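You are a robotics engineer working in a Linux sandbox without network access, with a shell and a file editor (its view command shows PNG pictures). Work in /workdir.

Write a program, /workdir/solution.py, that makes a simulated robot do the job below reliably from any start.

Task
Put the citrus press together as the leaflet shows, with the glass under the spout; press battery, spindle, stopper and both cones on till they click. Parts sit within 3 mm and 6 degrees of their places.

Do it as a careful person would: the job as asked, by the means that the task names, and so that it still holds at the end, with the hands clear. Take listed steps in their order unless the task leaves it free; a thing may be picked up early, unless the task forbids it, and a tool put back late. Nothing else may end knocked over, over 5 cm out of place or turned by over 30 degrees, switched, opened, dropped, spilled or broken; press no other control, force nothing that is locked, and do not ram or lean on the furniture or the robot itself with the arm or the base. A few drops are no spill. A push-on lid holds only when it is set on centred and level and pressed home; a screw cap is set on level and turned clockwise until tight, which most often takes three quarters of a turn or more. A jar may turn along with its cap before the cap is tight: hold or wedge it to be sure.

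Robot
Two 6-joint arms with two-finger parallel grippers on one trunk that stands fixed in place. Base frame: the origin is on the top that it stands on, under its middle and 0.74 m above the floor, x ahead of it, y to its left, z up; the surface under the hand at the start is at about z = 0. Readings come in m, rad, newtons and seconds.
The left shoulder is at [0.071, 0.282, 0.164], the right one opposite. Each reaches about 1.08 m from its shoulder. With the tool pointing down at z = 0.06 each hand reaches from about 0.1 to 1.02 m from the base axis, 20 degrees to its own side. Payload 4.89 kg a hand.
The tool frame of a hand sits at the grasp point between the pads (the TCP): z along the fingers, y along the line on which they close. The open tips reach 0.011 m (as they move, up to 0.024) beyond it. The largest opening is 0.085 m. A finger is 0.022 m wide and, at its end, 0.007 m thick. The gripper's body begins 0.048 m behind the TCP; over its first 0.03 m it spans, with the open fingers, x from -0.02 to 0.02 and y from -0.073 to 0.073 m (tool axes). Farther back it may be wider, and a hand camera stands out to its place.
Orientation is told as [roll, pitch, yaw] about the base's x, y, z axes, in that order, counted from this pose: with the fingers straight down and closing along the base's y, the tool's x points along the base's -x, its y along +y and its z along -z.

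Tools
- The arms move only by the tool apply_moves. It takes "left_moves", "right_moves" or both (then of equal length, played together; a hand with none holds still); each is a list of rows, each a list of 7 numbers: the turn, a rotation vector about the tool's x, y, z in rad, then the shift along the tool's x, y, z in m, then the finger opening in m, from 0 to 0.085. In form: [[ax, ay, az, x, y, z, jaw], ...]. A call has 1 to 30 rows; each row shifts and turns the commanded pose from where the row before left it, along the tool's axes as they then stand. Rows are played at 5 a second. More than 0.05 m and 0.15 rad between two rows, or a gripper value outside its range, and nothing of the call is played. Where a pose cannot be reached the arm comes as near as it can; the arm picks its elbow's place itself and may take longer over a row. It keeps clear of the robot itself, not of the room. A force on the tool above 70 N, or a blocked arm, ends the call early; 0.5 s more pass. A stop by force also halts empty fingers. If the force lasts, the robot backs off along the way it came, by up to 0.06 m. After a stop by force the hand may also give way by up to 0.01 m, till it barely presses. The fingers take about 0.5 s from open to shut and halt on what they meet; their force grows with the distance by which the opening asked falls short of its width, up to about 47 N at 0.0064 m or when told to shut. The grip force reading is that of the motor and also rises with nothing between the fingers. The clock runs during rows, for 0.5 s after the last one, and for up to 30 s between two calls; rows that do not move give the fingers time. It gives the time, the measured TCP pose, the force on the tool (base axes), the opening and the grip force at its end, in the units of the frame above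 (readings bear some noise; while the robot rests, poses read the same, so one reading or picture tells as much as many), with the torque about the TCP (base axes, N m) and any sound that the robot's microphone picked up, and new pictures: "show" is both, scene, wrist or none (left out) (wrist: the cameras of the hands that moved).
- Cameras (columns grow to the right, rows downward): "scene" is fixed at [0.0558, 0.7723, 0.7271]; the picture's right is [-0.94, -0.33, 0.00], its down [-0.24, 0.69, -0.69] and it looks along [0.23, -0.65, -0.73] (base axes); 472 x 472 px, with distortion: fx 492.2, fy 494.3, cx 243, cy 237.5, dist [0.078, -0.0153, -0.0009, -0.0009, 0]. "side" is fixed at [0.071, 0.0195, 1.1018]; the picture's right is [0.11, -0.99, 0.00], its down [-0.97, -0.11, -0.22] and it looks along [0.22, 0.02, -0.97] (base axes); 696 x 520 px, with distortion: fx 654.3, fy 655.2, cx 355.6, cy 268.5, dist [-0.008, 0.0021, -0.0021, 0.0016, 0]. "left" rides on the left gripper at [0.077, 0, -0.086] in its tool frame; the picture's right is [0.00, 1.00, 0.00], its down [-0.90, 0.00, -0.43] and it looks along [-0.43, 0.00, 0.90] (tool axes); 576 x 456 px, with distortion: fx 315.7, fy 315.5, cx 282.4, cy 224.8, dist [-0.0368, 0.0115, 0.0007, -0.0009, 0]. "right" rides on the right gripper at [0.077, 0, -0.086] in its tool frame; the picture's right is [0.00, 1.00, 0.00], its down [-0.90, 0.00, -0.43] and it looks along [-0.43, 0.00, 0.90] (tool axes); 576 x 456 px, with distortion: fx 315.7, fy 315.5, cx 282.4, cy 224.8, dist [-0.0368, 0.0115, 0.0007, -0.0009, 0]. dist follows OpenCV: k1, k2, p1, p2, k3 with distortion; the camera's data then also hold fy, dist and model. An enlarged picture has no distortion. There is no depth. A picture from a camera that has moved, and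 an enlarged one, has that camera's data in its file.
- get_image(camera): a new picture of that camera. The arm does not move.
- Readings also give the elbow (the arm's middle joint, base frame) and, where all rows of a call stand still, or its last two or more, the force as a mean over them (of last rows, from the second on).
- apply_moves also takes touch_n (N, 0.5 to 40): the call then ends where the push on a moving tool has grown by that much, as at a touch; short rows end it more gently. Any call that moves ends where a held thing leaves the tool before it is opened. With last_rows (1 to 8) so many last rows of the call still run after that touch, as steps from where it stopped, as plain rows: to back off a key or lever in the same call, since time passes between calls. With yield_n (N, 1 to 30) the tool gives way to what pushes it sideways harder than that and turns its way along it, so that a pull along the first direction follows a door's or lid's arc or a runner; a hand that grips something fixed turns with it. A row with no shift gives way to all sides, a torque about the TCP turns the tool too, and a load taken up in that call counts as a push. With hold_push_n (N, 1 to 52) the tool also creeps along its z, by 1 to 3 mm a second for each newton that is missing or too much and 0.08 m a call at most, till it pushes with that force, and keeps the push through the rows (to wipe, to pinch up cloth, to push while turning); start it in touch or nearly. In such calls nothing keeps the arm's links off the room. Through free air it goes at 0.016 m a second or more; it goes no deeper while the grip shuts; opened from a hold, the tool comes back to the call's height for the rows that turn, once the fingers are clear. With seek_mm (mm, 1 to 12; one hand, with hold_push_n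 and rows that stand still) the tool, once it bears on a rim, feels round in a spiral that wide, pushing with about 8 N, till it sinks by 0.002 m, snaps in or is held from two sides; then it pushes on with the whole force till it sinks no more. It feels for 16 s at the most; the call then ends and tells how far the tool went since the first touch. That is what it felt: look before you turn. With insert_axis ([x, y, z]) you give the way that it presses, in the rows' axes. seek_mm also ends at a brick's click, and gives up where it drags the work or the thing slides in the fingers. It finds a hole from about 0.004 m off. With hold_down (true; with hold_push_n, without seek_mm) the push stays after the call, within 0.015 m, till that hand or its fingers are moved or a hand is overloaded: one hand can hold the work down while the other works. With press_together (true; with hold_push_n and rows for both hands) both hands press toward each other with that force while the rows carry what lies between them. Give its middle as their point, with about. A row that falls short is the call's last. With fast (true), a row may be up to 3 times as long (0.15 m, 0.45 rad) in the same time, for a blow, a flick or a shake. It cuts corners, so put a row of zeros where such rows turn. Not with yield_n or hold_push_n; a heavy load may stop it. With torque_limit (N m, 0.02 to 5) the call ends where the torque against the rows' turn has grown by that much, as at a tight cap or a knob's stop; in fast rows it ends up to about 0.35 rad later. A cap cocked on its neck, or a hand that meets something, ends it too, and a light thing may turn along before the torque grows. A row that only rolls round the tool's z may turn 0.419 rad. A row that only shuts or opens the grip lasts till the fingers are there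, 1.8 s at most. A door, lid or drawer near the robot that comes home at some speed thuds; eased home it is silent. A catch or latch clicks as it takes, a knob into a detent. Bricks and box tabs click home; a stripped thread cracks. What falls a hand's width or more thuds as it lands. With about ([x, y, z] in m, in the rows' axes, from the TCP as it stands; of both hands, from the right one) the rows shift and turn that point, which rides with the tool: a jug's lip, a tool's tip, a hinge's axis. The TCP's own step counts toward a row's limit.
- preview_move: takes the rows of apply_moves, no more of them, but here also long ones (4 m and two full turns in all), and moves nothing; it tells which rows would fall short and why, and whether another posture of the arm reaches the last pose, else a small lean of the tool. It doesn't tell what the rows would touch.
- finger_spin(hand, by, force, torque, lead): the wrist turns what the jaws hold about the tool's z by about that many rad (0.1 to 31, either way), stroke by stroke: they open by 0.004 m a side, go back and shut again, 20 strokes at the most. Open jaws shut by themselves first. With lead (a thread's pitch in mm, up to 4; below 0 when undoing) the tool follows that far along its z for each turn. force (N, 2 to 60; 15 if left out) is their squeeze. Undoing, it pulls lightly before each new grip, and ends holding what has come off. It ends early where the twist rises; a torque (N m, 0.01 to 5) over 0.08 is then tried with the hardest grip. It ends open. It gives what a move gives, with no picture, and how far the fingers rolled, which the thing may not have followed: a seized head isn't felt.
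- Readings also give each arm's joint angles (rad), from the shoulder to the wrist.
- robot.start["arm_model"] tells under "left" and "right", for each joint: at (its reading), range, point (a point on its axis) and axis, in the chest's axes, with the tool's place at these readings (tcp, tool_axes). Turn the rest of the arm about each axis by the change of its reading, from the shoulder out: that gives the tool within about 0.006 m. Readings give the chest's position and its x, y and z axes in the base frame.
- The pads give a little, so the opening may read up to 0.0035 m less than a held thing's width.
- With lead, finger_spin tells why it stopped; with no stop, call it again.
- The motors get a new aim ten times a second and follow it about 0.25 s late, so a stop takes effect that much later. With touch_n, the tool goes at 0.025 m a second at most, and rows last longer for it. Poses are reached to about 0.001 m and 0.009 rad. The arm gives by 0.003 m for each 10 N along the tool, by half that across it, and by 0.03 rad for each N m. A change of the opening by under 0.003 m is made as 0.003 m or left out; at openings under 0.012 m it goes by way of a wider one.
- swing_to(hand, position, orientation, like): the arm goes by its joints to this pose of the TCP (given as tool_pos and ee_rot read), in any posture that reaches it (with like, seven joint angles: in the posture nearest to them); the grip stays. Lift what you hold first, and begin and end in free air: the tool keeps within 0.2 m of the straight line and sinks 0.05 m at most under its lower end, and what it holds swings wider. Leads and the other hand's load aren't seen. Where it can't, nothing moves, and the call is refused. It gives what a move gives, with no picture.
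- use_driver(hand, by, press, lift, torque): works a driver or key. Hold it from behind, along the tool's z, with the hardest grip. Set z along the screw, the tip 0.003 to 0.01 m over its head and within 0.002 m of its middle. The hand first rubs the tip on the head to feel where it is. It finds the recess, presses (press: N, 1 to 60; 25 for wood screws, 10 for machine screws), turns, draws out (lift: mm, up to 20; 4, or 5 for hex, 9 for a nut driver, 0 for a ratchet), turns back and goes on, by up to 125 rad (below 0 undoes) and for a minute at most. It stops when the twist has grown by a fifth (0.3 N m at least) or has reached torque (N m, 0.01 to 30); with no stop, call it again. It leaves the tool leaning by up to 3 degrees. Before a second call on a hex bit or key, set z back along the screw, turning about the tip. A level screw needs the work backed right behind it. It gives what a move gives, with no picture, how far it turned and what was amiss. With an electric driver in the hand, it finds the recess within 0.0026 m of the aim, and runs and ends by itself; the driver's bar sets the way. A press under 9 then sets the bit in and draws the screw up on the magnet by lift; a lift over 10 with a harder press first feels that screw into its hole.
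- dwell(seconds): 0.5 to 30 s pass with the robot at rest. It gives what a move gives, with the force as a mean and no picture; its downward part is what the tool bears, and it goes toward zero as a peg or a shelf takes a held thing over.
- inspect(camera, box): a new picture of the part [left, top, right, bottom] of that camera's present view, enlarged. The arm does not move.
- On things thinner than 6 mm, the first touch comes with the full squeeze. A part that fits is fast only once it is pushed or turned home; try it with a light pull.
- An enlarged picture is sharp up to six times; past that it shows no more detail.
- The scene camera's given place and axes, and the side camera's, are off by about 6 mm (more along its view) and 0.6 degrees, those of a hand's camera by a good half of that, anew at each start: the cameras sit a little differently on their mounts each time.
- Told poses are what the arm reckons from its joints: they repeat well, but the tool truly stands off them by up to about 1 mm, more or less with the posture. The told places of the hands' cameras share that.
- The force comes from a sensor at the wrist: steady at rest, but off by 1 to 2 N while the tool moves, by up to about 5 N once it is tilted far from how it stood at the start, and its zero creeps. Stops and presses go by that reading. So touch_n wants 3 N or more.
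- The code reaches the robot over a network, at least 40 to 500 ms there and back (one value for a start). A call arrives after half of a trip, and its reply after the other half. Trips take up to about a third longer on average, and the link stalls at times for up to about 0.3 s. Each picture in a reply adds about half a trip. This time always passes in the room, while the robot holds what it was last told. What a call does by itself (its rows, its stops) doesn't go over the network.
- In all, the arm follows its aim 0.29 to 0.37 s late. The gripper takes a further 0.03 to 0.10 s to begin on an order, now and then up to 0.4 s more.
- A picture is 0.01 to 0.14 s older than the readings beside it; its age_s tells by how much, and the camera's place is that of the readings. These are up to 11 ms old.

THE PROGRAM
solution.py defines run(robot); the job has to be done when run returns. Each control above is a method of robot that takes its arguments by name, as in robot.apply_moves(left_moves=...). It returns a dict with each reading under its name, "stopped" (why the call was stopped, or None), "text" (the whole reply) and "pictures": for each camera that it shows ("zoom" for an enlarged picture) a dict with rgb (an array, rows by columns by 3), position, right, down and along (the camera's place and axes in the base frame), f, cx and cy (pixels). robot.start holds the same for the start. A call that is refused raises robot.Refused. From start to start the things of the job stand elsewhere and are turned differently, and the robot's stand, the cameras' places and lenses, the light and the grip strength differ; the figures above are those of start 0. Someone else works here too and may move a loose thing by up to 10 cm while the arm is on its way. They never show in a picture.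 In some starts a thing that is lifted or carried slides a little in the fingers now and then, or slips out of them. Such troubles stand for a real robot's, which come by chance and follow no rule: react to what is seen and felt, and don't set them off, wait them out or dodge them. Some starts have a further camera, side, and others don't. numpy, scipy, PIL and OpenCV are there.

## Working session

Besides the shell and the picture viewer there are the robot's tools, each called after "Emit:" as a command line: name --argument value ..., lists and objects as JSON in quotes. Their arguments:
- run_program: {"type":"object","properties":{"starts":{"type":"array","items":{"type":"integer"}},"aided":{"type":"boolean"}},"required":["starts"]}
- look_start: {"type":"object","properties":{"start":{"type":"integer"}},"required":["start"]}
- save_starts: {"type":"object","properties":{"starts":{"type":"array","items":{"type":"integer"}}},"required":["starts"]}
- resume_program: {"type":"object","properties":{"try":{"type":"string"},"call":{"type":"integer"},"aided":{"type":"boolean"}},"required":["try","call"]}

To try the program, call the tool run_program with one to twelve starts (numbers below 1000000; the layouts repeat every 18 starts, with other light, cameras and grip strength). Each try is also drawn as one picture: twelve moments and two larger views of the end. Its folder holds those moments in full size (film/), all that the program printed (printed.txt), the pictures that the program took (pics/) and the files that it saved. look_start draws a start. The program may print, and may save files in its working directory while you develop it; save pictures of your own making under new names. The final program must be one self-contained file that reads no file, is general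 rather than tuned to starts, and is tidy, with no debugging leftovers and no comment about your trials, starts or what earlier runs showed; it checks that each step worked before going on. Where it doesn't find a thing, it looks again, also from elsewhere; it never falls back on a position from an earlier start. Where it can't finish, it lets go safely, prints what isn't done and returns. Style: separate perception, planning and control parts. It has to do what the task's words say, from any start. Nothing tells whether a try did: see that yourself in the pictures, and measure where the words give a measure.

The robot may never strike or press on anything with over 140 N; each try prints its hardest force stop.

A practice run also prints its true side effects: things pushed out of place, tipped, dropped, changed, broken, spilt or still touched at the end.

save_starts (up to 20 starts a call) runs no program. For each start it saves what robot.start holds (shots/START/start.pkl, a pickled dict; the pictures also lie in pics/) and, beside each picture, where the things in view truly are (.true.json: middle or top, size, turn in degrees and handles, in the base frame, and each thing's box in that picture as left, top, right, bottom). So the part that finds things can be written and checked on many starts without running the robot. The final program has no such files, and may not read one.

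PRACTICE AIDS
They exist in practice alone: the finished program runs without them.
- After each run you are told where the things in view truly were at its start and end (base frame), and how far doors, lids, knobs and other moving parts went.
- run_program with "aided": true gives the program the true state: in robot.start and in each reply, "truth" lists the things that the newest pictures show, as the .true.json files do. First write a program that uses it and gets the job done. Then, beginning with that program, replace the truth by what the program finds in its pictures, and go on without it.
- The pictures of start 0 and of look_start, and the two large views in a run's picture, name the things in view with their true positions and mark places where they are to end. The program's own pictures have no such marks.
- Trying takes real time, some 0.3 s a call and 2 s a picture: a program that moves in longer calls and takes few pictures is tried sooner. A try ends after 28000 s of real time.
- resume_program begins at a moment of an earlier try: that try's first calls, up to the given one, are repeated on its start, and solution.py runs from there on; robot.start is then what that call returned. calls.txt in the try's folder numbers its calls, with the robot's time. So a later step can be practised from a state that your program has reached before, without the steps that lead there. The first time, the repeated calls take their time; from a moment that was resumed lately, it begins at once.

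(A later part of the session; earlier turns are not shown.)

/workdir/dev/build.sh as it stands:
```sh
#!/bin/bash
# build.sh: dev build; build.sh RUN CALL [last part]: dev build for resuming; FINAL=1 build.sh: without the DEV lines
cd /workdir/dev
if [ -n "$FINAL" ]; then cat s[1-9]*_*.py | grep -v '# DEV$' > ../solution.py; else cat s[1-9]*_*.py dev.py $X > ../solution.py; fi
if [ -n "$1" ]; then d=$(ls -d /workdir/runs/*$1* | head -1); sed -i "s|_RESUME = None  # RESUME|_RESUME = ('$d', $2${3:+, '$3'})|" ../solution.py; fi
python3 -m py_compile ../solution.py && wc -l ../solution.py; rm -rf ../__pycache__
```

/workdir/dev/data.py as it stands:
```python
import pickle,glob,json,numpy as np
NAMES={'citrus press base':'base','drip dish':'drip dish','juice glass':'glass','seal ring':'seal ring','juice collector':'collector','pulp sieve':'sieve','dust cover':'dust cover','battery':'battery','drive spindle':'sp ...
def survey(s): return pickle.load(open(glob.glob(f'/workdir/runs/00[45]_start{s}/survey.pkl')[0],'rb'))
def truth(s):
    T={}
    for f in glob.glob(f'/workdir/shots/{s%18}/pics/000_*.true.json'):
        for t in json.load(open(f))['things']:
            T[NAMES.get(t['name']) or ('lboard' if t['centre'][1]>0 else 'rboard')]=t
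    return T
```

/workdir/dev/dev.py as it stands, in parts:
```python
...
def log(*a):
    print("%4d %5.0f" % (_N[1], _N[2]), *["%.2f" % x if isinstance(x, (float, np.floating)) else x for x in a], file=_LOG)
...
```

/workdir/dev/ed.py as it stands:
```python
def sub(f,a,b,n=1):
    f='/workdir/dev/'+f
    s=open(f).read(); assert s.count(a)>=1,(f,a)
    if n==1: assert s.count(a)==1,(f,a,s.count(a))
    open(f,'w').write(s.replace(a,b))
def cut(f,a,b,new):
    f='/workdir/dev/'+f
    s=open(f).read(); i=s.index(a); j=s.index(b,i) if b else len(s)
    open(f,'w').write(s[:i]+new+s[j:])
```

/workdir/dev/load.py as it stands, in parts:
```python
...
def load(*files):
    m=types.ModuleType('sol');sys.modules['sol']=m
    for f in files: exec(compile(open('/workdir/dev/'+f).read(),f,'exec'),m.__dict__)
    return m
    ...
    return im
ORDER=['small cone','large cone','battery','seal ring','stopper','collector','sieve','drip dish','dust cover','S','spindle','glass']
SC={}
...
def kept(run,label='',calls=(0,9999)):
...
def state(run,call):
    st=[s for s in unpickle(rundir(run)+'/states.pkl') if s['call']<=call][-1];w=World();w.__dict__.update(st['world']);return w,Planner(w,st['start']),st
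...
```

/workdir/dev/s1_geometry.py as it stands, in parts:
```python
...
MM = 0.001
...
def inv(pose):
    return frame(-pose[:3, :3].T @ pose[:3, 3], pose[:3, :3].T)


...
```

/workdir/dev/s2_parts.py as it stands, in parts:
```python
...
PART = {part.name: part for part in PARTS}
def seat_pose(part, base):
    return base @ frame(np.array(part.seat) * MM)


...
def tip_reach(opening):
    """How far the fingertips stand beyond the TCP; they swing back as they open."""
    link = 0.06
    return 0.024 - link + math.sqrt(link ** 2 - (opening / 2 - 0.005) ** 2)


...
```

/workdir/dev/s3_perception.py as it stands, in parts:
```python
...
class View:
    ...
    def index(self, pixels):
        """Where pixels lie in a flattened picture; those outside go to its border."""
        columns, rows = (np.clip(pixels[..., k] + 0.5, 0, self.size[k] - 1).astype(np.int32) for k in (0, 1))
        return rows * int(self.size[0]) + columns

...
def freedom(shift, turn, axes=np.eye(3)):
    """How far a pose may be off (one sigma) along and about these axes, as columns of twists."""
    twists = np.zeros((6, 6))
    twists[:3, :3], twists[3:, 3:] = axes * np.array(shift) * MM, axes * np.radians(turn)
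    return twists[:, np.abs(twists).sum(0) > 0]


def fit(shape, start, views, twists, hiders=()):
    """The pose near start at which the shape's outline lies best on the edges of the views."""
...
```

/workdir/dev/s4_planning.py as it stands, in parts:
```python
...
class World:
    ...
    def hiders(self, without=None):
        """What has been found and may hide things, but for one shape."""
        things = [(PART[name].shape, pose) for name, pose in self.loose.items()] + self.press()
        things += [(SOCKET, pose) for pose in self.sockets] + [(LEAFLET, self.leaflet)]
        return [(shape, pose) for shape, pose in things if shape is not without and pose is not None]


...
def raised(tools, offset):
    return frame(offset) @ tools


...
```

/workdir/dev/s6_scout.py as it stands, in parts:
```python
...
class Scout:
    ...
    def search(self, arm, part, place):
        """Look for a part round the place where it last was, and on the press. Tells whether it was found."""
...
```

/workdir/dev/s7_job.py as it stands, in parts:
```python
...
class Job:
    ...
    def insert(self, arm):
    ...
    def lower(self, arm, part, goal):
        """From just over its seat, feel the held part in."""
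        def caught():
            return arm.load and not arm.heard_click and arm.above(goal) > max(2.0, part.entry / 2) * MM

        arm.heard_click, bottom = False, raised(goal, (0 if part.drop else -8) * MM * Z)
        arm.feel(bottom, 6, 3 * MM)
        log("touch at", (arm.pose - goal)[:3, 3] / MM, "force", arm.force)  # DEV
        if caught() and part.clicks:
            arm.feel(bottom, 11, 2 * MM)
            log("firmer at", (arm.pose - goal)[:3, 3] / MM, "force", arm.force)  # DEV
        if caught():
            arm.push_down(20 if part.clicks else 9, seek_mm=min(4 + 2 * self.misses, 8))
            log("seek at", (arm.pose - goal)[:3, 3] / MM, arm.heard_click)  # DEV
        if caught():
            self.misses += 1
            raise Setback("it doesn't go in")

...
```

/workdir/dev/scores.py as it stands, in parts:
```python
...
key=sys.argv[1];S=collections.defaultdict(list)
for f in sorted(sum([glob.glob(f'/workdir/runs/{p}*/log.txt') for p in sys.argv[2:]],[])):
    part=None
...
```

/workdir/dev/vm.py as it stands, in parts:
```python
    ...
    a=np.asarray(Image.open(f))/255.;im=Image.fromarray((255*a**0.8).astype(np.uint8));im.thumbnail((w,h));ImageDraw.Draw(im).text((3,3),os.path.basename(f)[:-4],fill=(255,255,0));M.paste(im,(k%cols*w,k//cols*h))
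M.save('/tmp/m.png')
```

```bash
cd /workdir/dev && cat > /tmp/sp3.py <<'E'
import sys; sys.path.insert(0,'/workdir/dev')
from load import *
import glob
p=PART['collector'];S=PART['stopper'].shape
for d in sorted(glob.glob('/workdir/runs/02[469]_start*')):
    run=d.split('/')[-1];o=[]
    for k in kept(run,'sieve hover'):
        w,pl,st=state(run,k['call'])
        base=k['things'][0][1];f=fit(S,seat_pose(PART['stopper'],base),k['views'],freedom((4,4,0.5),(0,0,0)),[h for h in w.hiders(S) if h[0] is not PART['glass'].shape]+[(PART['sieve'].shape,k['things'][-1][1])])
        o.append('%.2f n%d %s'%(f.score,f.count,((inv(base)@f.pose)[:2,3]/MM-[80,0]).round(1)))
    t=open(d+'/log.txt').read()
    if '===== sieve' in t:
        seg=t[t.index('===== stopper'):t.index('===== sieve')].splitlines()
        print(run,' | '.join(o),'||',[l[11:].split(' force')[0] for l in seg if 'press' in l or 'fingertips' in l][-1:],[l[11:].split(' tilt')[-1] for l in seg if ' plan' in l][-1:],flush=True)
E
./r /tmp/sp3.py; sed -n '/^34[0-4] /p' ../runs/029_start73/trace.txt | cut -c1-200
```

```text
024_start54 0.00 n0 [-0. -0.] | 0.00 n0 [-0. -0.] || ['press 25 at [ 2.76 -1.34 -4.39]'] [' 0/0 seat']
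024_start55 0.89 n79 [ 0.5 -0.1] | 0.92 n79 [ 0.4 -0.2] || ['press 15 at [ 0.3  -0.89 -2.02]'] [' 0/0 seat']
024_start56 0.00 n0 [0. 0.] | 0.00 n0 [0. 0.] || ['press 15 at [ 0.4  -0.46 -1.82]'] [' 0/0 seat']
024_start58 0.00 n0 [0. 0.] | 0.00 n0 [-0.  0.] | 0.00 n0 [-0.  0.] | 0.65 n79 [-0.5  0.2] | 0.68 n79 [-0.5  0.6] || [] [' 0/3 seat']
026_start60 0.69 n51 [-0.9  0.3] | 0.79 n47 [-0.7 -0.1] || ['press 25 at [ 0.11 -0.75 -0.53]'] [' 0/0 seat']
026_start61 0.79 n35 [ 0.5 -1.6] | 0.79 n41 [ 0.5 -1.8] || ['press 36 at [-1.86  1.31 -3.34]'] [' 10/10 seat']
026_start62 0.00 n0 [0. 0.] | 0.00 n0 [0. 0.] || ['press 25 at [-0.5  -2.51 -2.09]'] [' 0/0 seat']
026_start63 0.82 n79 [-0.4  0.9] | 0.78 n66 [-0.4  0.9] || ['press 15 at [-0.27 -0.88 -0.17]'] [' 40/50 seat']
026_start64 0.00 n0 [-0.  0.] | 0.00 n0 [-0.  0.] || ['press 25 at [ 0.12 -0.14 -1.05]'] [' 0/0 seat']
029_start70 0.80 n51 [-0.1 -0.4] | 0.80 n47 [-0.1 -0.7] || ['press 25 at [-0.92 -0.89 -0.6 ]'] [' 0/0 seat']
029_start71 0.00 n0 [0. 0.] | 0.00 n0 [0. 0.] || ['press 25 at [ 0.34 -2.71 -3.24]'] [' 0/0 seat']
029_start72 0.00 n0 [ 0. -0.] | 0.00 n0 [ 0. -0.] || ['press 15 at [ 0.2   0.29 -0.82]'] [' 0/0 seat']
029_start73 0.92 n79 [0.4 0.6] | 0.91 n79 [0.4 0.5] || ['press 15 at [-0.27  0.26 -0.77]'] [' 0/0 seat']
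029_start75 0.00 n0 [-0. -0.] | 0.00 n0 [-0.  0.] || ['press 36 at [ 0.1  -0.92 -6.02]'] [' 0/0 seat']
029_start77 0.88 n49 [ 0.8 -0.2] | 0.85 n45 [ 0.7 -0.5] || ['press 15 at [-0.45  0.44 -1.18]'] [' 0/0 seat']
340 left 2 {'touch_n': 6.0} jaw 0.0 open 2.5 grip 35 pos [303.1   0.4 179.1] err [ 0.18  0.06 -0.3 ] F [-0.6 -0.4 -1.5] 
341 left 9 {'touch_n': 6} jaw 0.0 open 2.8 grip 36 pos [303.3  -0.  163.1] err [ 0.38 -0.34  7.7 ] F [ 0.2  0.  -1.2] {'stopped': 'stopped in row 9 (left hand): touch'}
342 left 2 {} jaw 13.0 open 12.9 grip 0 pos [303.4   0.3 162.5] err [ 0.1  0.3 -0.6] F [ 0.7 -0.6  0.4] 
343 left 4 {} jaw 13.0 open 12.9 grip 0 pos [302.4   0.2 207.4] err [-0.67  0.41 -0.7 ] F [ 0.8 -0.3 -0.5] 
344 left 12 {} jaw 13.0 open 12.9 grip 0 pos [305.    4.1 255. ] err [-1.27 -0.03 -0.33] F [0.3 1.6 0.6] 
```

```bash
cd /workdir/runs && for d in 026_start6* 029_start7*; do echo $d $(grep -E "=====|in hand|left the tool" $d/log.txt | python3 -c "
import sys,re
import numpy as np
n=''
for l in sys.stdin:
    if '=====' in l: n=l.split('===== ')[1].strip()
    elif 'left the' in l: print(n+':LOST',end=' ')
    else:
        d,r=[np.array(x.split(),float) for x in re.findall(r'\[([^\]]*)\]',l)]
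        if np.linalg.norm(d)>2.5 or np.linalg.norm(r)>5: print(n,d.tolist(),round(np.linalg.norm(r)),end='; ')
"); done; for d in 029_start7[235]; do grep -B1 "left the tool" $d/trace.txt | cut -c1-125; grep -A2 "left the tool" $d/log.txt | grep search; done
```

```text
026_start60
026_start61
026_start62 battery [2.5, 0.2, 1.2] 2;
026_start63
026_start64
026_start65 glass:LOST
029_start70
029_start71
029_start72 spindle:LOST seal ring:LOST dust cover:LOST
029_start73 drip dish:LOST drip dish:LOST
029_start75 battery [1.3, 0.1, 3.6] 4; drip dish:LOST large cone:LOST
029_start77
201 left 2 {} jaw 0.0 open 9.6 grip 46 pos [ 328.3 -454.7   27. ] err [-0.22  0.19 -0.29] F [-0.5 -2.1 -0.3] 
202 left 3 {} jaw 0.0 open 0.0 grip 35 pos [ 328.3 -454.7   49.6] err [-0.22  0.19  0.31] F [-0.4 -1.9 -1. ] {'stopped': 'sto
--
250 left 3 {} jaw 0.0 open 6.4 grip 45 pos [230.6 344.5  96.6] err [-0.33 -0.15  0.69] F [ 0.9 -0.5  0.6] 
251 left 30 {} jaw 0.0 open 0.0 grip 37 pos [289.9 272.7 161.2] err [-33.79 104.53 -41.19] F [ 0.7 -0.5  0.5] {'stopped': 'st
--
446 right 2 {} jaw 10.0 open 19.6 grip 37 pos [ 393.3 -170.3   82.6] err [-0.22 -0.27  1.52] F [-0.7 -1.6  1.3] 
447 right 3 {} jaw 10.0 open 10.0 grip 0 pos [ 393.7 -170.3  104.2] err [ 0.18 -0.27  1.12] F [ 0.2 -0.6 -0.8] {'stopped': 's
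 211   462 search 0.61 [ 355.  -487.8   11.4] tilt 96.0 yaw -71.4
 261   567 search 0.66 [228.3 274.   16.6] tilt 180.0 yaw -180.0
 457   934 search 0.65 [ 395.8 -169.6    8.9] tilt 0.0 yaw 0.0
85 right 3 {} jaw 56.0 open 66.1 grip 34 pos [ 302.7 -296.4   99.4] err [0.49 0.15 0.1 ] F [ 0.   0.1 -0.6] 
86 right 23 {} jaw 56.0 open 56.3 grip 0 pos [223.9   6.5 108.2] err [ 2.3  -3.45  1.74] F [ 0.  -1.   0.5] {'stopped': 'stop
--
108 right 4 {} jaw 56.0 open 65.2 grip 40 pos [201.7 -44.5  98. ] err [ 0.61  0.1  -0.34] F [-0.3 -0.4  0. ] 
109 right 5 {} jaw 56.0 open 56.3 grip 0 pos [224.7  10.6 105.3] err [ 0.85  0.74 -1.15] F [ 0.3 -0.7  0. ] {'stopped': 'stop
  95   207 search 0.70 [215.3 -29.6  11.3] tilt 18.4 yaw -1.5
 119   254 search 0.59 [211.6 -13.5  13.2] tilt 22.0 yaw -150.9
108 left 3 {} jaw 56.0 open 65.2 grip 46 pos [ 253.2 -421.5   97.6] err [ 0.14  0.38 -0.19] F [-1.9  0.1 -1. ] 
109 left 28 {} jaw 56.0 open 57.2 grip 0 pos [ 272.1 -391.2  100.5] err [ -52.83 -198.3    -5.4 ] F [-1.7 -0.3 -0.8] {'stoppe
--
389 right 3 {} jaw 47.0 open 56.0 grip 48 pos [ 365.6 -392.4   95.6] err [ 0.33 -0.03 -0.42] F [-0.4 -1.3 -0.5] 
390 right 9 {} jaw 47.0 open 46.7 grip 0 pos [ 369.8 -382.9  100.9] err [  53.67 -316.74 -130.71] F [-1.2 -1.4 -0.1] {'stoppe
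 118   290 search 0.71 [ 260.3 -406.9    7.6] tilt 0.0 yaw -0.0
 399   935 search 0.77 [ 353.8 -422.9    8.3] tilt 0.0 yaw 0.0
```

```bash
cd /workdir/dev && cat > /tmp/e5.py <<'E'
import sys; sys.path.insert(0,'/workdir/dev')
from ed import *
sub('s7_job.py','''raised(goal, (0 if part.drop else -8) * MM * Z)''','''raised(goal, (-8 if part.clicks else 0 if part.drop else -1) * MM * Z)''')
E
python3 /tmp/e5.py; X=drop.py ./build.sh
```

```text
2353 ../solution.py
```

Emit:
run_program --starts '[78,79,80,81,82,83]' --aided true

```text
start 78: the program ran to its end; ended at 892 s after 375 calls; force stops 0; side effects: none; picture: runs/030_start78/film.png
truly, at the start (base frame, m): citrus press base middle [0.289, 0.019, 0.053], turned 157.0 degrees; drip dish middle [0.211, -0.3, 0.014], turned -163.0 degrees; juice glass middle [0.396, -0.386, 0.044], turned -47.0 degrees; seal ring middle [0.211, 0.224, 0.01], turned 0.0 degrees; juice collector middle [0.381, 0.291, 0.025], turned -176.0 degrees; pulp sieve middle [0.297, 0.415, 0.022], turned -176.0 degrees; dust cover middle [0.402, -0.191, 0.039], turned -90.0 degrees; battery middle [0.21, -0.193, 0.017], turned 180.0 degrees; drive spindle middle [0.283, 0.315, 0.016], turned 32.0 degrees; spout stopper middle [0.388, 0.156, 0.012], turned -3.0 degrees; small cone middle [0.225, -0.394, 0.027], turned -94.0 degrees; large cone middle [0.304, -0.301, 0.032], turned 174.0 degrees; citrus press leaflet middle [0.598, 0.1, 0.133], turned -88.0 degrees; citrus press parts board middle [0.336, 0.343, 0.011], turned -86.0 degrees; citrus press parts board middle [0.34, -0.277, 0.004], turned -90.0 degrees
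truly, at the end (base frame, m): citrus press base middle [0.289, 0.019, 0.053], turned 157.0 degrees; drip dish middle [0.267, -0.366, 0.016], turned -130.0 degrees; juice glass middle [0.216, 0.05, 0.048], turned 101.0 degrees; seal ring middle [0.211, 0.224, 0.01], turned 0.0 degrees; juice collector middle [0.381, 0.291, 0.025], turned -176.0 degrees; pulp sieve middle [0.297, 0.415, 0.022], turned -176.0 degrees; dust cover middle [0.402, -0.191, 0.039], turned -90.0 degrees; battery middle [0.264, -0.113, 0.02], turned -93.0 degrees; drive spindle middle [0.225, 0.105, 0.008], turned -65.0 degrees; spout stopper middle [0.388, 0.156, 0.012], turned -3.0 degrees; small cone middle [0.221, -0.398, 0.027], turned -93.0 degrees; large cone middle [0.304, -0.301, 0.032], turned 174.0 degrees
battery: dropped
battery: it isn't to be seen
battery: it isn't where it was
battery: it isn't to be seen
battery: it isn't where it was
battery: it isn't to be seen
FAILED battery
drip dish: dropped
drip dish: there is no way to take it
drip dish: there is no way to take it
drip dish: there is no way to take it
drip dish: there is no way to take it
drip dish: there is no way to take it
FAILED drip dish
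glass: dropped
spindle: dropped
spindle: there is no way to take it
spindle: there is no way to take it
spindle: there is no way to take it
spindle: there is no way to take it
spindle: there is no way to take it
FAILED spindle
Not put on: battery, drip dish, spindle, seal ring, collector, stopper, sieve, small cone, large cone, dust cover

start 79: the program ran to its end; ended at 992 s after 449 calls; force stops 0; side effects: none; picture: runs/030_start79/film.png
truly, at the start (base frame, m): citrus press base middle [0.32, -0.08, 0.053], turned -163.0 degrees; drip dish middle [0.256, -0.364, 0.015], turned -54.0 degrees; juice glass middle [0.454, -0.49, 0.044], turned 15.0 degrees; seal ring middle [0.217, 0.148, 0.013], turned 92.0 degrees; juice collector middle [0.378, 0.14, 0.025], turned 179.0 degrees; pulp sieve middle [0.383, 0.279, 0.022], turned -91.0 degrees; dust cover middle [0.402, -0.291, 0.039], turned -90.0 degrees; battery middle [0.224, -0.283, 0.018], turned -133.0 degrees; drive spindle middle [0.226, 0.225, 0.016], turned 16.0 degrees; spout stopper middle [0.28, 0.309, 0.02], turned -56.0 degrees; small cone middle [0.298, -0.245, 0.027], turned -115.0 degrees; large cone middle [0.365, -0.392, 0.032], turned -90.0 degrees; citrus press leaflet middle [0.626, -0.139, 0.133], turned -91.0 degrees; citrus press parts board middle [0.337, 0.196, 0.011], turned -91.0 degrees
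truly, at the end (base frame, m): citrus press base middle [0.32, -0.08, 0.053], turned -163.0 degrees; drip dish middle [0.245, -0.102, 0.019], turned 56.0 degrees; juice glass middle [0.245, -0.103, 0.051], turned 58.0 degrees; seal ring middle [0.339, -0.075, 0.105], turned -73.0 degrees; juice collector middle [0.368, 0.243, 0.052], turned -162.0 degrees; pulp sieve middle [0.382, 0.287, 0.022], turned -89.0 degrees; dust cover middle [0.402, -0.291, 0.039], turned -90.0 degrees; battery middle [0.413, -0.053, 0.047], turned 17.0 degrees; drive spindle middle [0.34, -0.074, 0.119], turned 34.0 degrees; spout stopper middle [0.28, 0.309, 0.02], turned -56.0 degrees; small cone middle [0.298, -0.245, 0.027], turned -115.0 degrees; large cone middle [0.365, -0.392, 0.032], turned -90.0 degrees
battery: dropped
drip dish: dropped
glass: dropped
spindle: dropped
seal ring: dropped
collector: dropped
collector: it isn't where it was
collector: it isn't to be seen
collector: it isn't where it was
collector: it isn't to be seen
collector: it isn't to be seen
FAILED collector
Not put on: collector, stopper, sieve, small cone, large cone, dust cover

start 80: the program ran to its end; ended at 1637 s after 706 calls; force stops 0; side effects: citrus lid was dropped, not set down; citrus battery was dropped, not set down; citrus bowl was dropped, not set down; picture: runs/030_start80/film.png
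truly, at the start (base frame, m): citrus press base middle [0.311, 0.065, 0.053], turned -90.0 degrees; drip dish middle [0.268, -0.252, 0.015], turned -90.0 degrees; juice glass middle [0.462, -0.337, 0.044], turned 169.0 degrees; seal ring middle [0.234, 0.41, 0.013], turned 98.0 degrees; juice collector middle [0.378, 0.302, 0.025], turned 179.0 degrees; pulp sieve middle [0.446, 0.465, 0.022], turned 143.0 degrees; dust cover middle [0.402, -0.141, 0.039], turned -90.0 degrees; battery middle [0.221, -0.337, 0.018], turned -143.0 degrees; drive spindle middle [0.246, 0.479, 0.016], turned -87.0 degrees; spout stopper middle [0.431, 0.178, 0.012], turned -124.0 degrees; small cone middle [0.222, -0.144, 0.027], turned -110.0 degrees; large cone middle [0.365, -0.242, 0.032], turned -90.0 degrees; citrus press leaflet middle [0.59, -0.007, 0.133], turned -89.0 degrees; citrus press parts board middle [0.337, 0.358, 0.011], turned -91.0 degrees; citrus press parts board middle [0.34, -0.227, 0.004], turned -90.0 degrees
truly, at the end (base frame, m): citrus press base middle [0.311, 0.065, 0.053], turned -90.0 degrees; drip dish middle [0.311, -0.012, 0.019], turned 14.0 degrees; juice glass middle [0.31, -0.013, 0.051], turned 179.0 degrees; juice collector middle [0.31, 0.07, 0.117], turned -90.0 degrees; pulp sieve middle [0.309, 0.088, 0.134], turned 53.0 degrees; dust cover middle [0.427, -0.016, 0.03], turned -146.0 degrees; battery middle [0.311, 0.162, 0.047], turned 90.0 degrees; spout stopper middle [0.31, 0.007, 0.115], turned 25.0 degrees; small cone middle [0.311, 0.086, 0.145], turned -65.0 degrees; large cone middle [0.311, 0.086, 0.153], turned -29.0 degrees
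battery: dropped
battery: it has slid in the fingers
drip dish: dropped
glass: dropped
spindle: dropped
seal ring: dropped
collector: dropped
stopper: dropped
sieve: dropped
sieve: stopped in row 4 (left hand): the held thing left the tool; the commanded pose is now the 
small cone: dropped
large cone: dropped
dust cover: dropped
dust cover: the fingers didn't close on it
dust cover: it has been moved
dust cover: the fingers didn't close on it
dust cover: the fingers didn't close on it
dust cover: the fingers didn't close on it
FAILED dust cover
Not put on: dust cover

start 81: the program ran to its end; ended at 1587 s after 752 calls; force stops 0; side effects: none; picture: runs/030_start81/film.png
truly, at the start (base frame, m): citrus press base middle [0.313, -0.097, 0.053], turned -172.0 degrees; drip dish middle [0.213, -0.377, 0.014], turned 117.0 degrees; juice glass middle [0.449, -0.419, 0.044], turned 32.0 degrees; seal ring middle [0.288, 0.322, 0.013], turned -110.0 degrees; juice collector middle [0.377, 0.154, 0.025], turned 178.0 degrees; pulp sieve middle [0.454, 0.291, 0.022], turned -106.0 degrees; dust cover middle [0.405, -0.271, 0.039], turned -92.0 degrees; battery middle [0.285, -0.453, 0.018], turned -109.0 degrees; drive spindle middle [0.36, 0.317, 0.016], turned 139.0 degrees; spout stopper middle [0.424, 0.025, 0.012], turned 123.0 degrees; small cone middle [0.305, -0.269, 0.027], turned -178.0 degrees; large cone middle [0.365, -0.371, 0.032], turned -92.0 degrees; citrus press leaflet middle [0.607, -0.057, 0.133], turned -90.0 degrees; citrus press parts board middle [0.338, 0.211, 0.011], turned -92.0 degrees; citrus press parts board middle [0.341, -0.355, 0.004], turned -92.0 degrees
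truly, at the end (base frame, m): citrus press base middle [0.313, -0.097, 0.053], turned -172.0 degrees; drip dish middle [0.234, -0.109, 0.019], turned -28.0 degrees; juice glass middle [0.235, -0.109, 0.051], turned 71.0 degrees; seal ring middle [0.334, -0.094, 0.105], turned -116.0 degrees; juice collector middle [0.317, -0.096, 0.117], turned -169.0 degrees; pulp sieve middle [0.334, -0.092, 0.134], turned -131.0 degrees; dust cover middle [0.396, -0.238, 0.038], turned 105.0 degrees; battery middle [0.409, -0.082, 0.047], turned 8.0 degrees; drive spindle middle [0.334, -0.094, 0.119], turned -37.0 degrees; spout stopper middle [0.254, -0.108, 0.115], turned -39.0 degrees; small cone middle [0.324, -0.115, 0.15], turned 154.0 degrees; large cone middle [0.352, -0.067, 0.149], turned 147.0 degrees
battery: dropped
drip dish: dropped
glass: dropped
spindle: dropped
spindle: it sits askew
seal ring: dropped
collector: dropped
stopper: dropped
sieve: dropped
small cone: dropped
small cone: there is no way to take it
small cone: there is no way to take it
small cone: there is no way to take it
small cone: there is no way to take it
small cone: there is no way to take it
FAILED small cone
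large cone: dropped
large cone: it isn't in its seat
large cone: the fingers don't get to it
large cone: it has been moved
large cone: it has slid in the fingers
large cone: there is no way on with this grasp
FAILED large cone
dust cover: dropped
dust cover: the fingers didn't close on it
dust cover: the fingers didn't close on it
dust cover: the fingers didn't close on it
dust cover: the fingers didn't close on it
dust cover: the fingers didn't close on it
FAILED dust cover
Not put on: small cone, large cone, dust cover

start 82: the program ran to its end; ended at 2046 s after 870 calls; force stops 0; side effects: none; picture: runs/030_start82/film.png
truly, at the start (base frame, m): citrus press base middle [0.361, -0.078, 0.053], turned -98.0 degrees; drip dish middle [0.206, -0.437, 0.013], turned -110.0 degrees; juice glass middle [0.455, -0.426, 0.044], turned -176.0 degrees; seal ring middle [0.228, 0.274, 0.013], turned 58.0 degrees; juice collector middle [0.371, 0.166, 0.025], turned 176.0 degrees; pulp sieve middle [0.462, 0.304, 0.022], turned -167.0 degrees; dust cover middle [0.403, -0.275, 0.039], turned -93.0 degrees; battery middle [0.378, -0.488, 0.018], turned 112.0 degrees; drive spindle middle [0.307, 0.299, 0.016], turned -51.0 degrees; spout stopper middle [0.243, 0.042, 0.012], turned -123.0 degrees; small cone middle [0.262, -0.318, 0.027], turned -27.0 degrees; large cone middle [0.365, -0.392, 0.032], turned -90.0 degrees; citrus press leaflet middle [0.613, -0.042, 0.133], turned -86.0 degrees; citrus press parts board middle [0.34, -0.377, 0.004], turned -90.0 degrees; citrus press parts board middle [0.334, 0.224, 0.011], turned -94.0 degrees
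truly, at the end (base frame, m): citrus press base middle [0.361, -0.078, 0.053], turned -98.0 degrees; drip dish middle [0.35, -0.154, 0.019], turned -169.0 degrees; juice glass middle [0.35, -0.151, 0.051], turned -76.0 degrees; seal ring middle [0.505, -0.001, 0.014], turned 95.0 degrees; juice collector middle [0.361, -0.072, 0.117], turned -99.0 degrees; pulp sieve middle [0.363, -0.056, 0.134], turned 175.0 degrees; dust cover middle [0.466, -0.197, 0.03], turned -158.0 degrees; battery middle [0.374, 0.018, 0.047], turned 82.0 degrees; drive spindle middle [0.364, -0.057, 0.119], turned -46.0 degrees; spout stopper middle [0.351, -0.135, 0.115], turned 139.0 degrees; small cone middle [0.355, -0.216, 0.017], turned 48.0 degrees; large cone middle [0.392, -0.436, 0.028], turned 45.0 degrees
battery: dropped
drip dish: dropped
drip dish: stopped in row 4 (right hand): the held thing left the tool; the commanded pose is now the
glass: dropped
glass: stopped in row 3 (right hand): the held thing left the tool; the commanded pose is now the
spindle: dropped
seal ring: dropped
seal ring: it isn't where it was
seal ring: it isn't to be seen
seal ring: it isn't to be seen
seal ring: it isn't where it was
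seal ring: it isn't where it was
FAILED seal ring
collector: dropped
stopper: dropped
sieve: dropped
sieve: it has slid in the fingers
sieve: it sits askew
small cone: dropped
small cone: there is no way to take it
small cone: it has been moved
small cone: the fingers didn't close on it
small cone: the fingers didn't close on it
small cone: it has been moved
FAILED small cone
large cone: dropped
large cone: there is no way to take it
large cone: there is no way to take it
large cone: there is no way to take it
large cone: there is no way to take it
large cone: there is no way to take it
FAILED large cone
dust cover: dropped
dust cover: it sits askew
dust cover: it has been moved
dust cover: the fingers didn't close on it
dust cover: the fingers didn't close on it
dust cover: it has been moved
FAILED dust cover
Not put on: seal ring, small cone, large cone, dust cover

start 83: the program ran to its end; ended at 917 s after 409 calls; force stops 0; side effects: none; picture: runs/030_start83/film.png
truly, at the start (base frame, m): citrus press base middle [0.297, -0.076, 0.053], turned 158.0 degrees; drip dish middle [0.243, -0.37, 0.015], turned -127.0 degrees; juice glass middle [0.455, -0.466, 0.044], turned 130.0 degrees; seal ring middle [0.243, 0.276, 0.013], turned 138.0 degrees; juice collector middle [0.38, 0.15, 0.025], turned -179.0 degrees; pulp sieve middle [0.4, 0.305, 0.022], turned -108.0 degrees; dust cover middle [0.402, -0.291, 0.039], turned -90.0 degrees; battery middle [0.27, -0.489, 0.04], turned -90.0 degrees; drive spindle middle [0.298, 0.243, 0.016], turned 23.0 degrees; spout stopper middle [0.257, 0.062, 0.02], turned -90.0 degrees; small cone middle [0.305, -0.242, 0.027], turned 92.0 degrees; large cone middle [0.204, -0.265, 0.03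], turned -136.0 degrees; citrus press leaflet middle [0.587, -0.107, 0.133], turned -91.0 degrees; citrus press parts board middle [0.338, 0.204, 0.011], turned -89.0 degrees; citrus press parts board middle [0.34, -0.377, 0.004], turned -90.0 degrees
truly, at the end (base frame, m): citrus press base middle [0.297, -0.076, 0.053], turned 158.0 degrees; drip dish middle [0.224, -0.046, 0.019], turned -115.0 degrees; juice glass middle [0.223, -0.045, 0.051], turned -17.0 degrees; seal ring middle [0.243, 0.276, 0.013], turned 138.0 degrees; juice collector middle [0.38, 0.15, 0.025], turned -179.0 degrees; pulp sieve middle [0.4, 0.305, 0.022], turned -108.0 degrees; dust cover middle [0.402, -0.291, 0.039], turned -90.0 degrees; battery middle [0.387, -0.113, 0.047], turned -22.0 degrees; drive spindle middle [0.349, -0.087, 0.108], turned 163.0 degrees; spout stopper middle [0.257, 0.062, 0.02], turned -90.0 degrees; small cone middle [0.305, -0.242, 0.027], turned 92.0 degrees; large cone middle [0.203, -0.265, 0.03], turned -137.0 degrees
battery: dropped
drip dish: dropped
glass: dropped
spindle: dropped
spindle: it isn't where it was
spindle: it isn't to be seen
spindle: it isn't to be seen
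spindle: it isn't to be seen
spindle: it isn't where it was
FAILED spindle
Not put on: spindle, seal ring, collector, stopper, sieve, small cone, large cone, dust cover
```

```bash
cd /workdir/runs && cat > ../dev/fails.py <<'E'
# fails.py RUN: for each failed part its log lines and a montage of its first search picture and its first close look after it
import sys,glob,os,re
from PIL import Image,ImageDraw
import numpy as np
sel=[]
for d in sorted(glob.glob(f'/workdir/runs/{sys.argv[1]}*')):
    t=open(d+'/log.txt').read()
    for seg in t.split('===== ')[1:]:
        name=seg.split('\n')[0]
        if 'FAILED' not in seg: continue
        L=[l for l in seg.splitlines() if re.search('DROP|search|close look',l)];i=next(k for k,l in enumerate(L) if 'DROP' in l or k==len(L)-1)
        print(d[-2:],name,' | '.join(re.sub(r' d\[.*','',l[11:]) for l in L[i:i+3]))
        c=int(L[min(i+1,len(L)-1)].split()[0]);fs=sorted(glob.glob(d+f'/v*_{c}_*.jpg'))
        sel+=[(d[-2:],f) for f in fs[int(sys.argv[2]):][:1]]
n=len(sel);cols=4;w=384;h=304;M=Image.new('RGB',(w*cols,h*((n+cols-1)//cols)))
for k,(s,f) in enumerate(sel):
    a=np.asarray(Image.open(f))/255.;im=Image.fromarray((255*a**0.8).astype(np.uint8));im.thumbnail((w,h));ImageDraw.Draw(im).text((3,3),s+' '+os.path.basename(f)[:-4],fill=(255,255,0));M.paste(im,(k%cols*w,k//cols*h))
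M.save('/tmp/m.png')
E
../dev/r fails.py 030 0
```

```text
78 battery DROP 12 21 [ 339.6 -113.    67.9] tilt 34.2 yaw 112.7 | search 0.16 [ 263.7 -121.9   14.1] tilt 18.6 yaw 85.0 | close look 0.19 [ 266.  -123.5   73.2] tilt 180.0 yaw -90.4
78 drip dish DROP 4 12 [ 263.8 -382.4  117.7] tilt 13.3 yaw 41.9 | search 0.63 [ 267.  -365.9   24.5] tilt 180.0 yaw 180.0 | close look 0.72 [ 266.2 -365.9   23.7] tilt 180.0 yaw 180.0
78 spindle DROP 10 23 [290.7 206.6 124.7] tilt 76.0 yaw -114.3 | search 0.41 [194.7 107.5  11.3] tilt 96.0 yaw -175.8 | close look 0.68 [194.3 106.6  11.4] tilt 96.0 yaw -177.5
79 collector DROP 4 6 [350.9 -49.7 173. ] tilt 0.2 yaw -165.4 | search 0.40 [ 178.9 -222.4   43. ] tilt 22.5 yaw 178.4 | close look 0.08 [ 133.5 -187.8   46.5] tilt 31.1 yaw 48.5
80 dust cover DROP 6 7 [310.1  85.9 193.7] tilt 0.4 yaw 18.1 | search 0.36 [436.9  -0.3  66. ] tilt 163.7 yaw 179.9 | close look 0.29 [428.  -14.1  29.1] tilt 29.6 yaw 28.9
81 small cone DROP 5 6 [333.9 -92.4 197.3] tilt 0.4 yaw 23.3 | search 0.44 [ 224.3 -111.5    9.3] tilt 13.5 yaw -0.5 | close look 0.43 [ 225.3 -112.9   19.2] tilt 0.0 yaw -1.5
81 large cone DROP 6 8 [ 338.6 -100.9  206.4] tilt 0.3 yaw 53.2 | search 0.43 [ 396.9 -162.2   13.2] tilt 21.3 yaw -88.9 | close look 0.74 [ 400.5 -169.8    0. ] tilt 0.0 yaw -88.9
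81 dust cover DROP 5 6 [334.3 -93.3 193. ] tilt 0.1 yaw 43.8 | search 0.48 [ 402.  -235.4   32.5] tilt 25.9 yaw 119.9 | close look 0.42 [ 396.6 -233.8   39.9] tilt 33.2 yaw 59.4
82 seal ring DROP 5 9 [385.9  73.7 166.2] tilt 0.2 yaw -20.8 | search 0.31 [495.2  35.6  14.8] tilt 167.2 yaw 179.3 | close look 0.22 [497.7  22.4  13.9] tilt 38.8 yaw 178.8
82 small cone DROP 4 7 [ 361.9 -138.7  179.6] tilt 0.2 yaw 5.2 | search 0.43 [ 350.1 -205.7   39.1] tilt 180.0 yaw 180.0 | close look 0.47 [ 350.9 -208.2   38. ] tilt 170.4 yaw -179.6
82 large cone DROP 3 9 [ 411.8 -235.3  149.2] tilt 0.1 yaw 32.7 | search 0.28 [ 369.4 -204.9   12.5] tilt 22.2 yaw -90.1 | close look 0.78 [ 351.6 -157.5   17.3] tilt 23.1 yaw -150.0
82 dust cover DROP 5 7 [367.  -63.7 195.1] tilt 0.5 yaw 31.6 | search 0.71 [362.6 -56.2 127.8] tilt 4.2 yaw -97.9 | close look 0.33 [364.6 -55.3 130.2] tilt 5.9 yaw -97.4
83 spindle DROP 23 25 [325.6 -67.2 161.6] tilt 5.3 yaw 177.2 | search 0.28 [208.2 -75.   18.9] tilt 3.2 yaw -0.0 | close look 0.18 [205.6 -72.5  16.7] tilt 4.3 yaw 0.0
```

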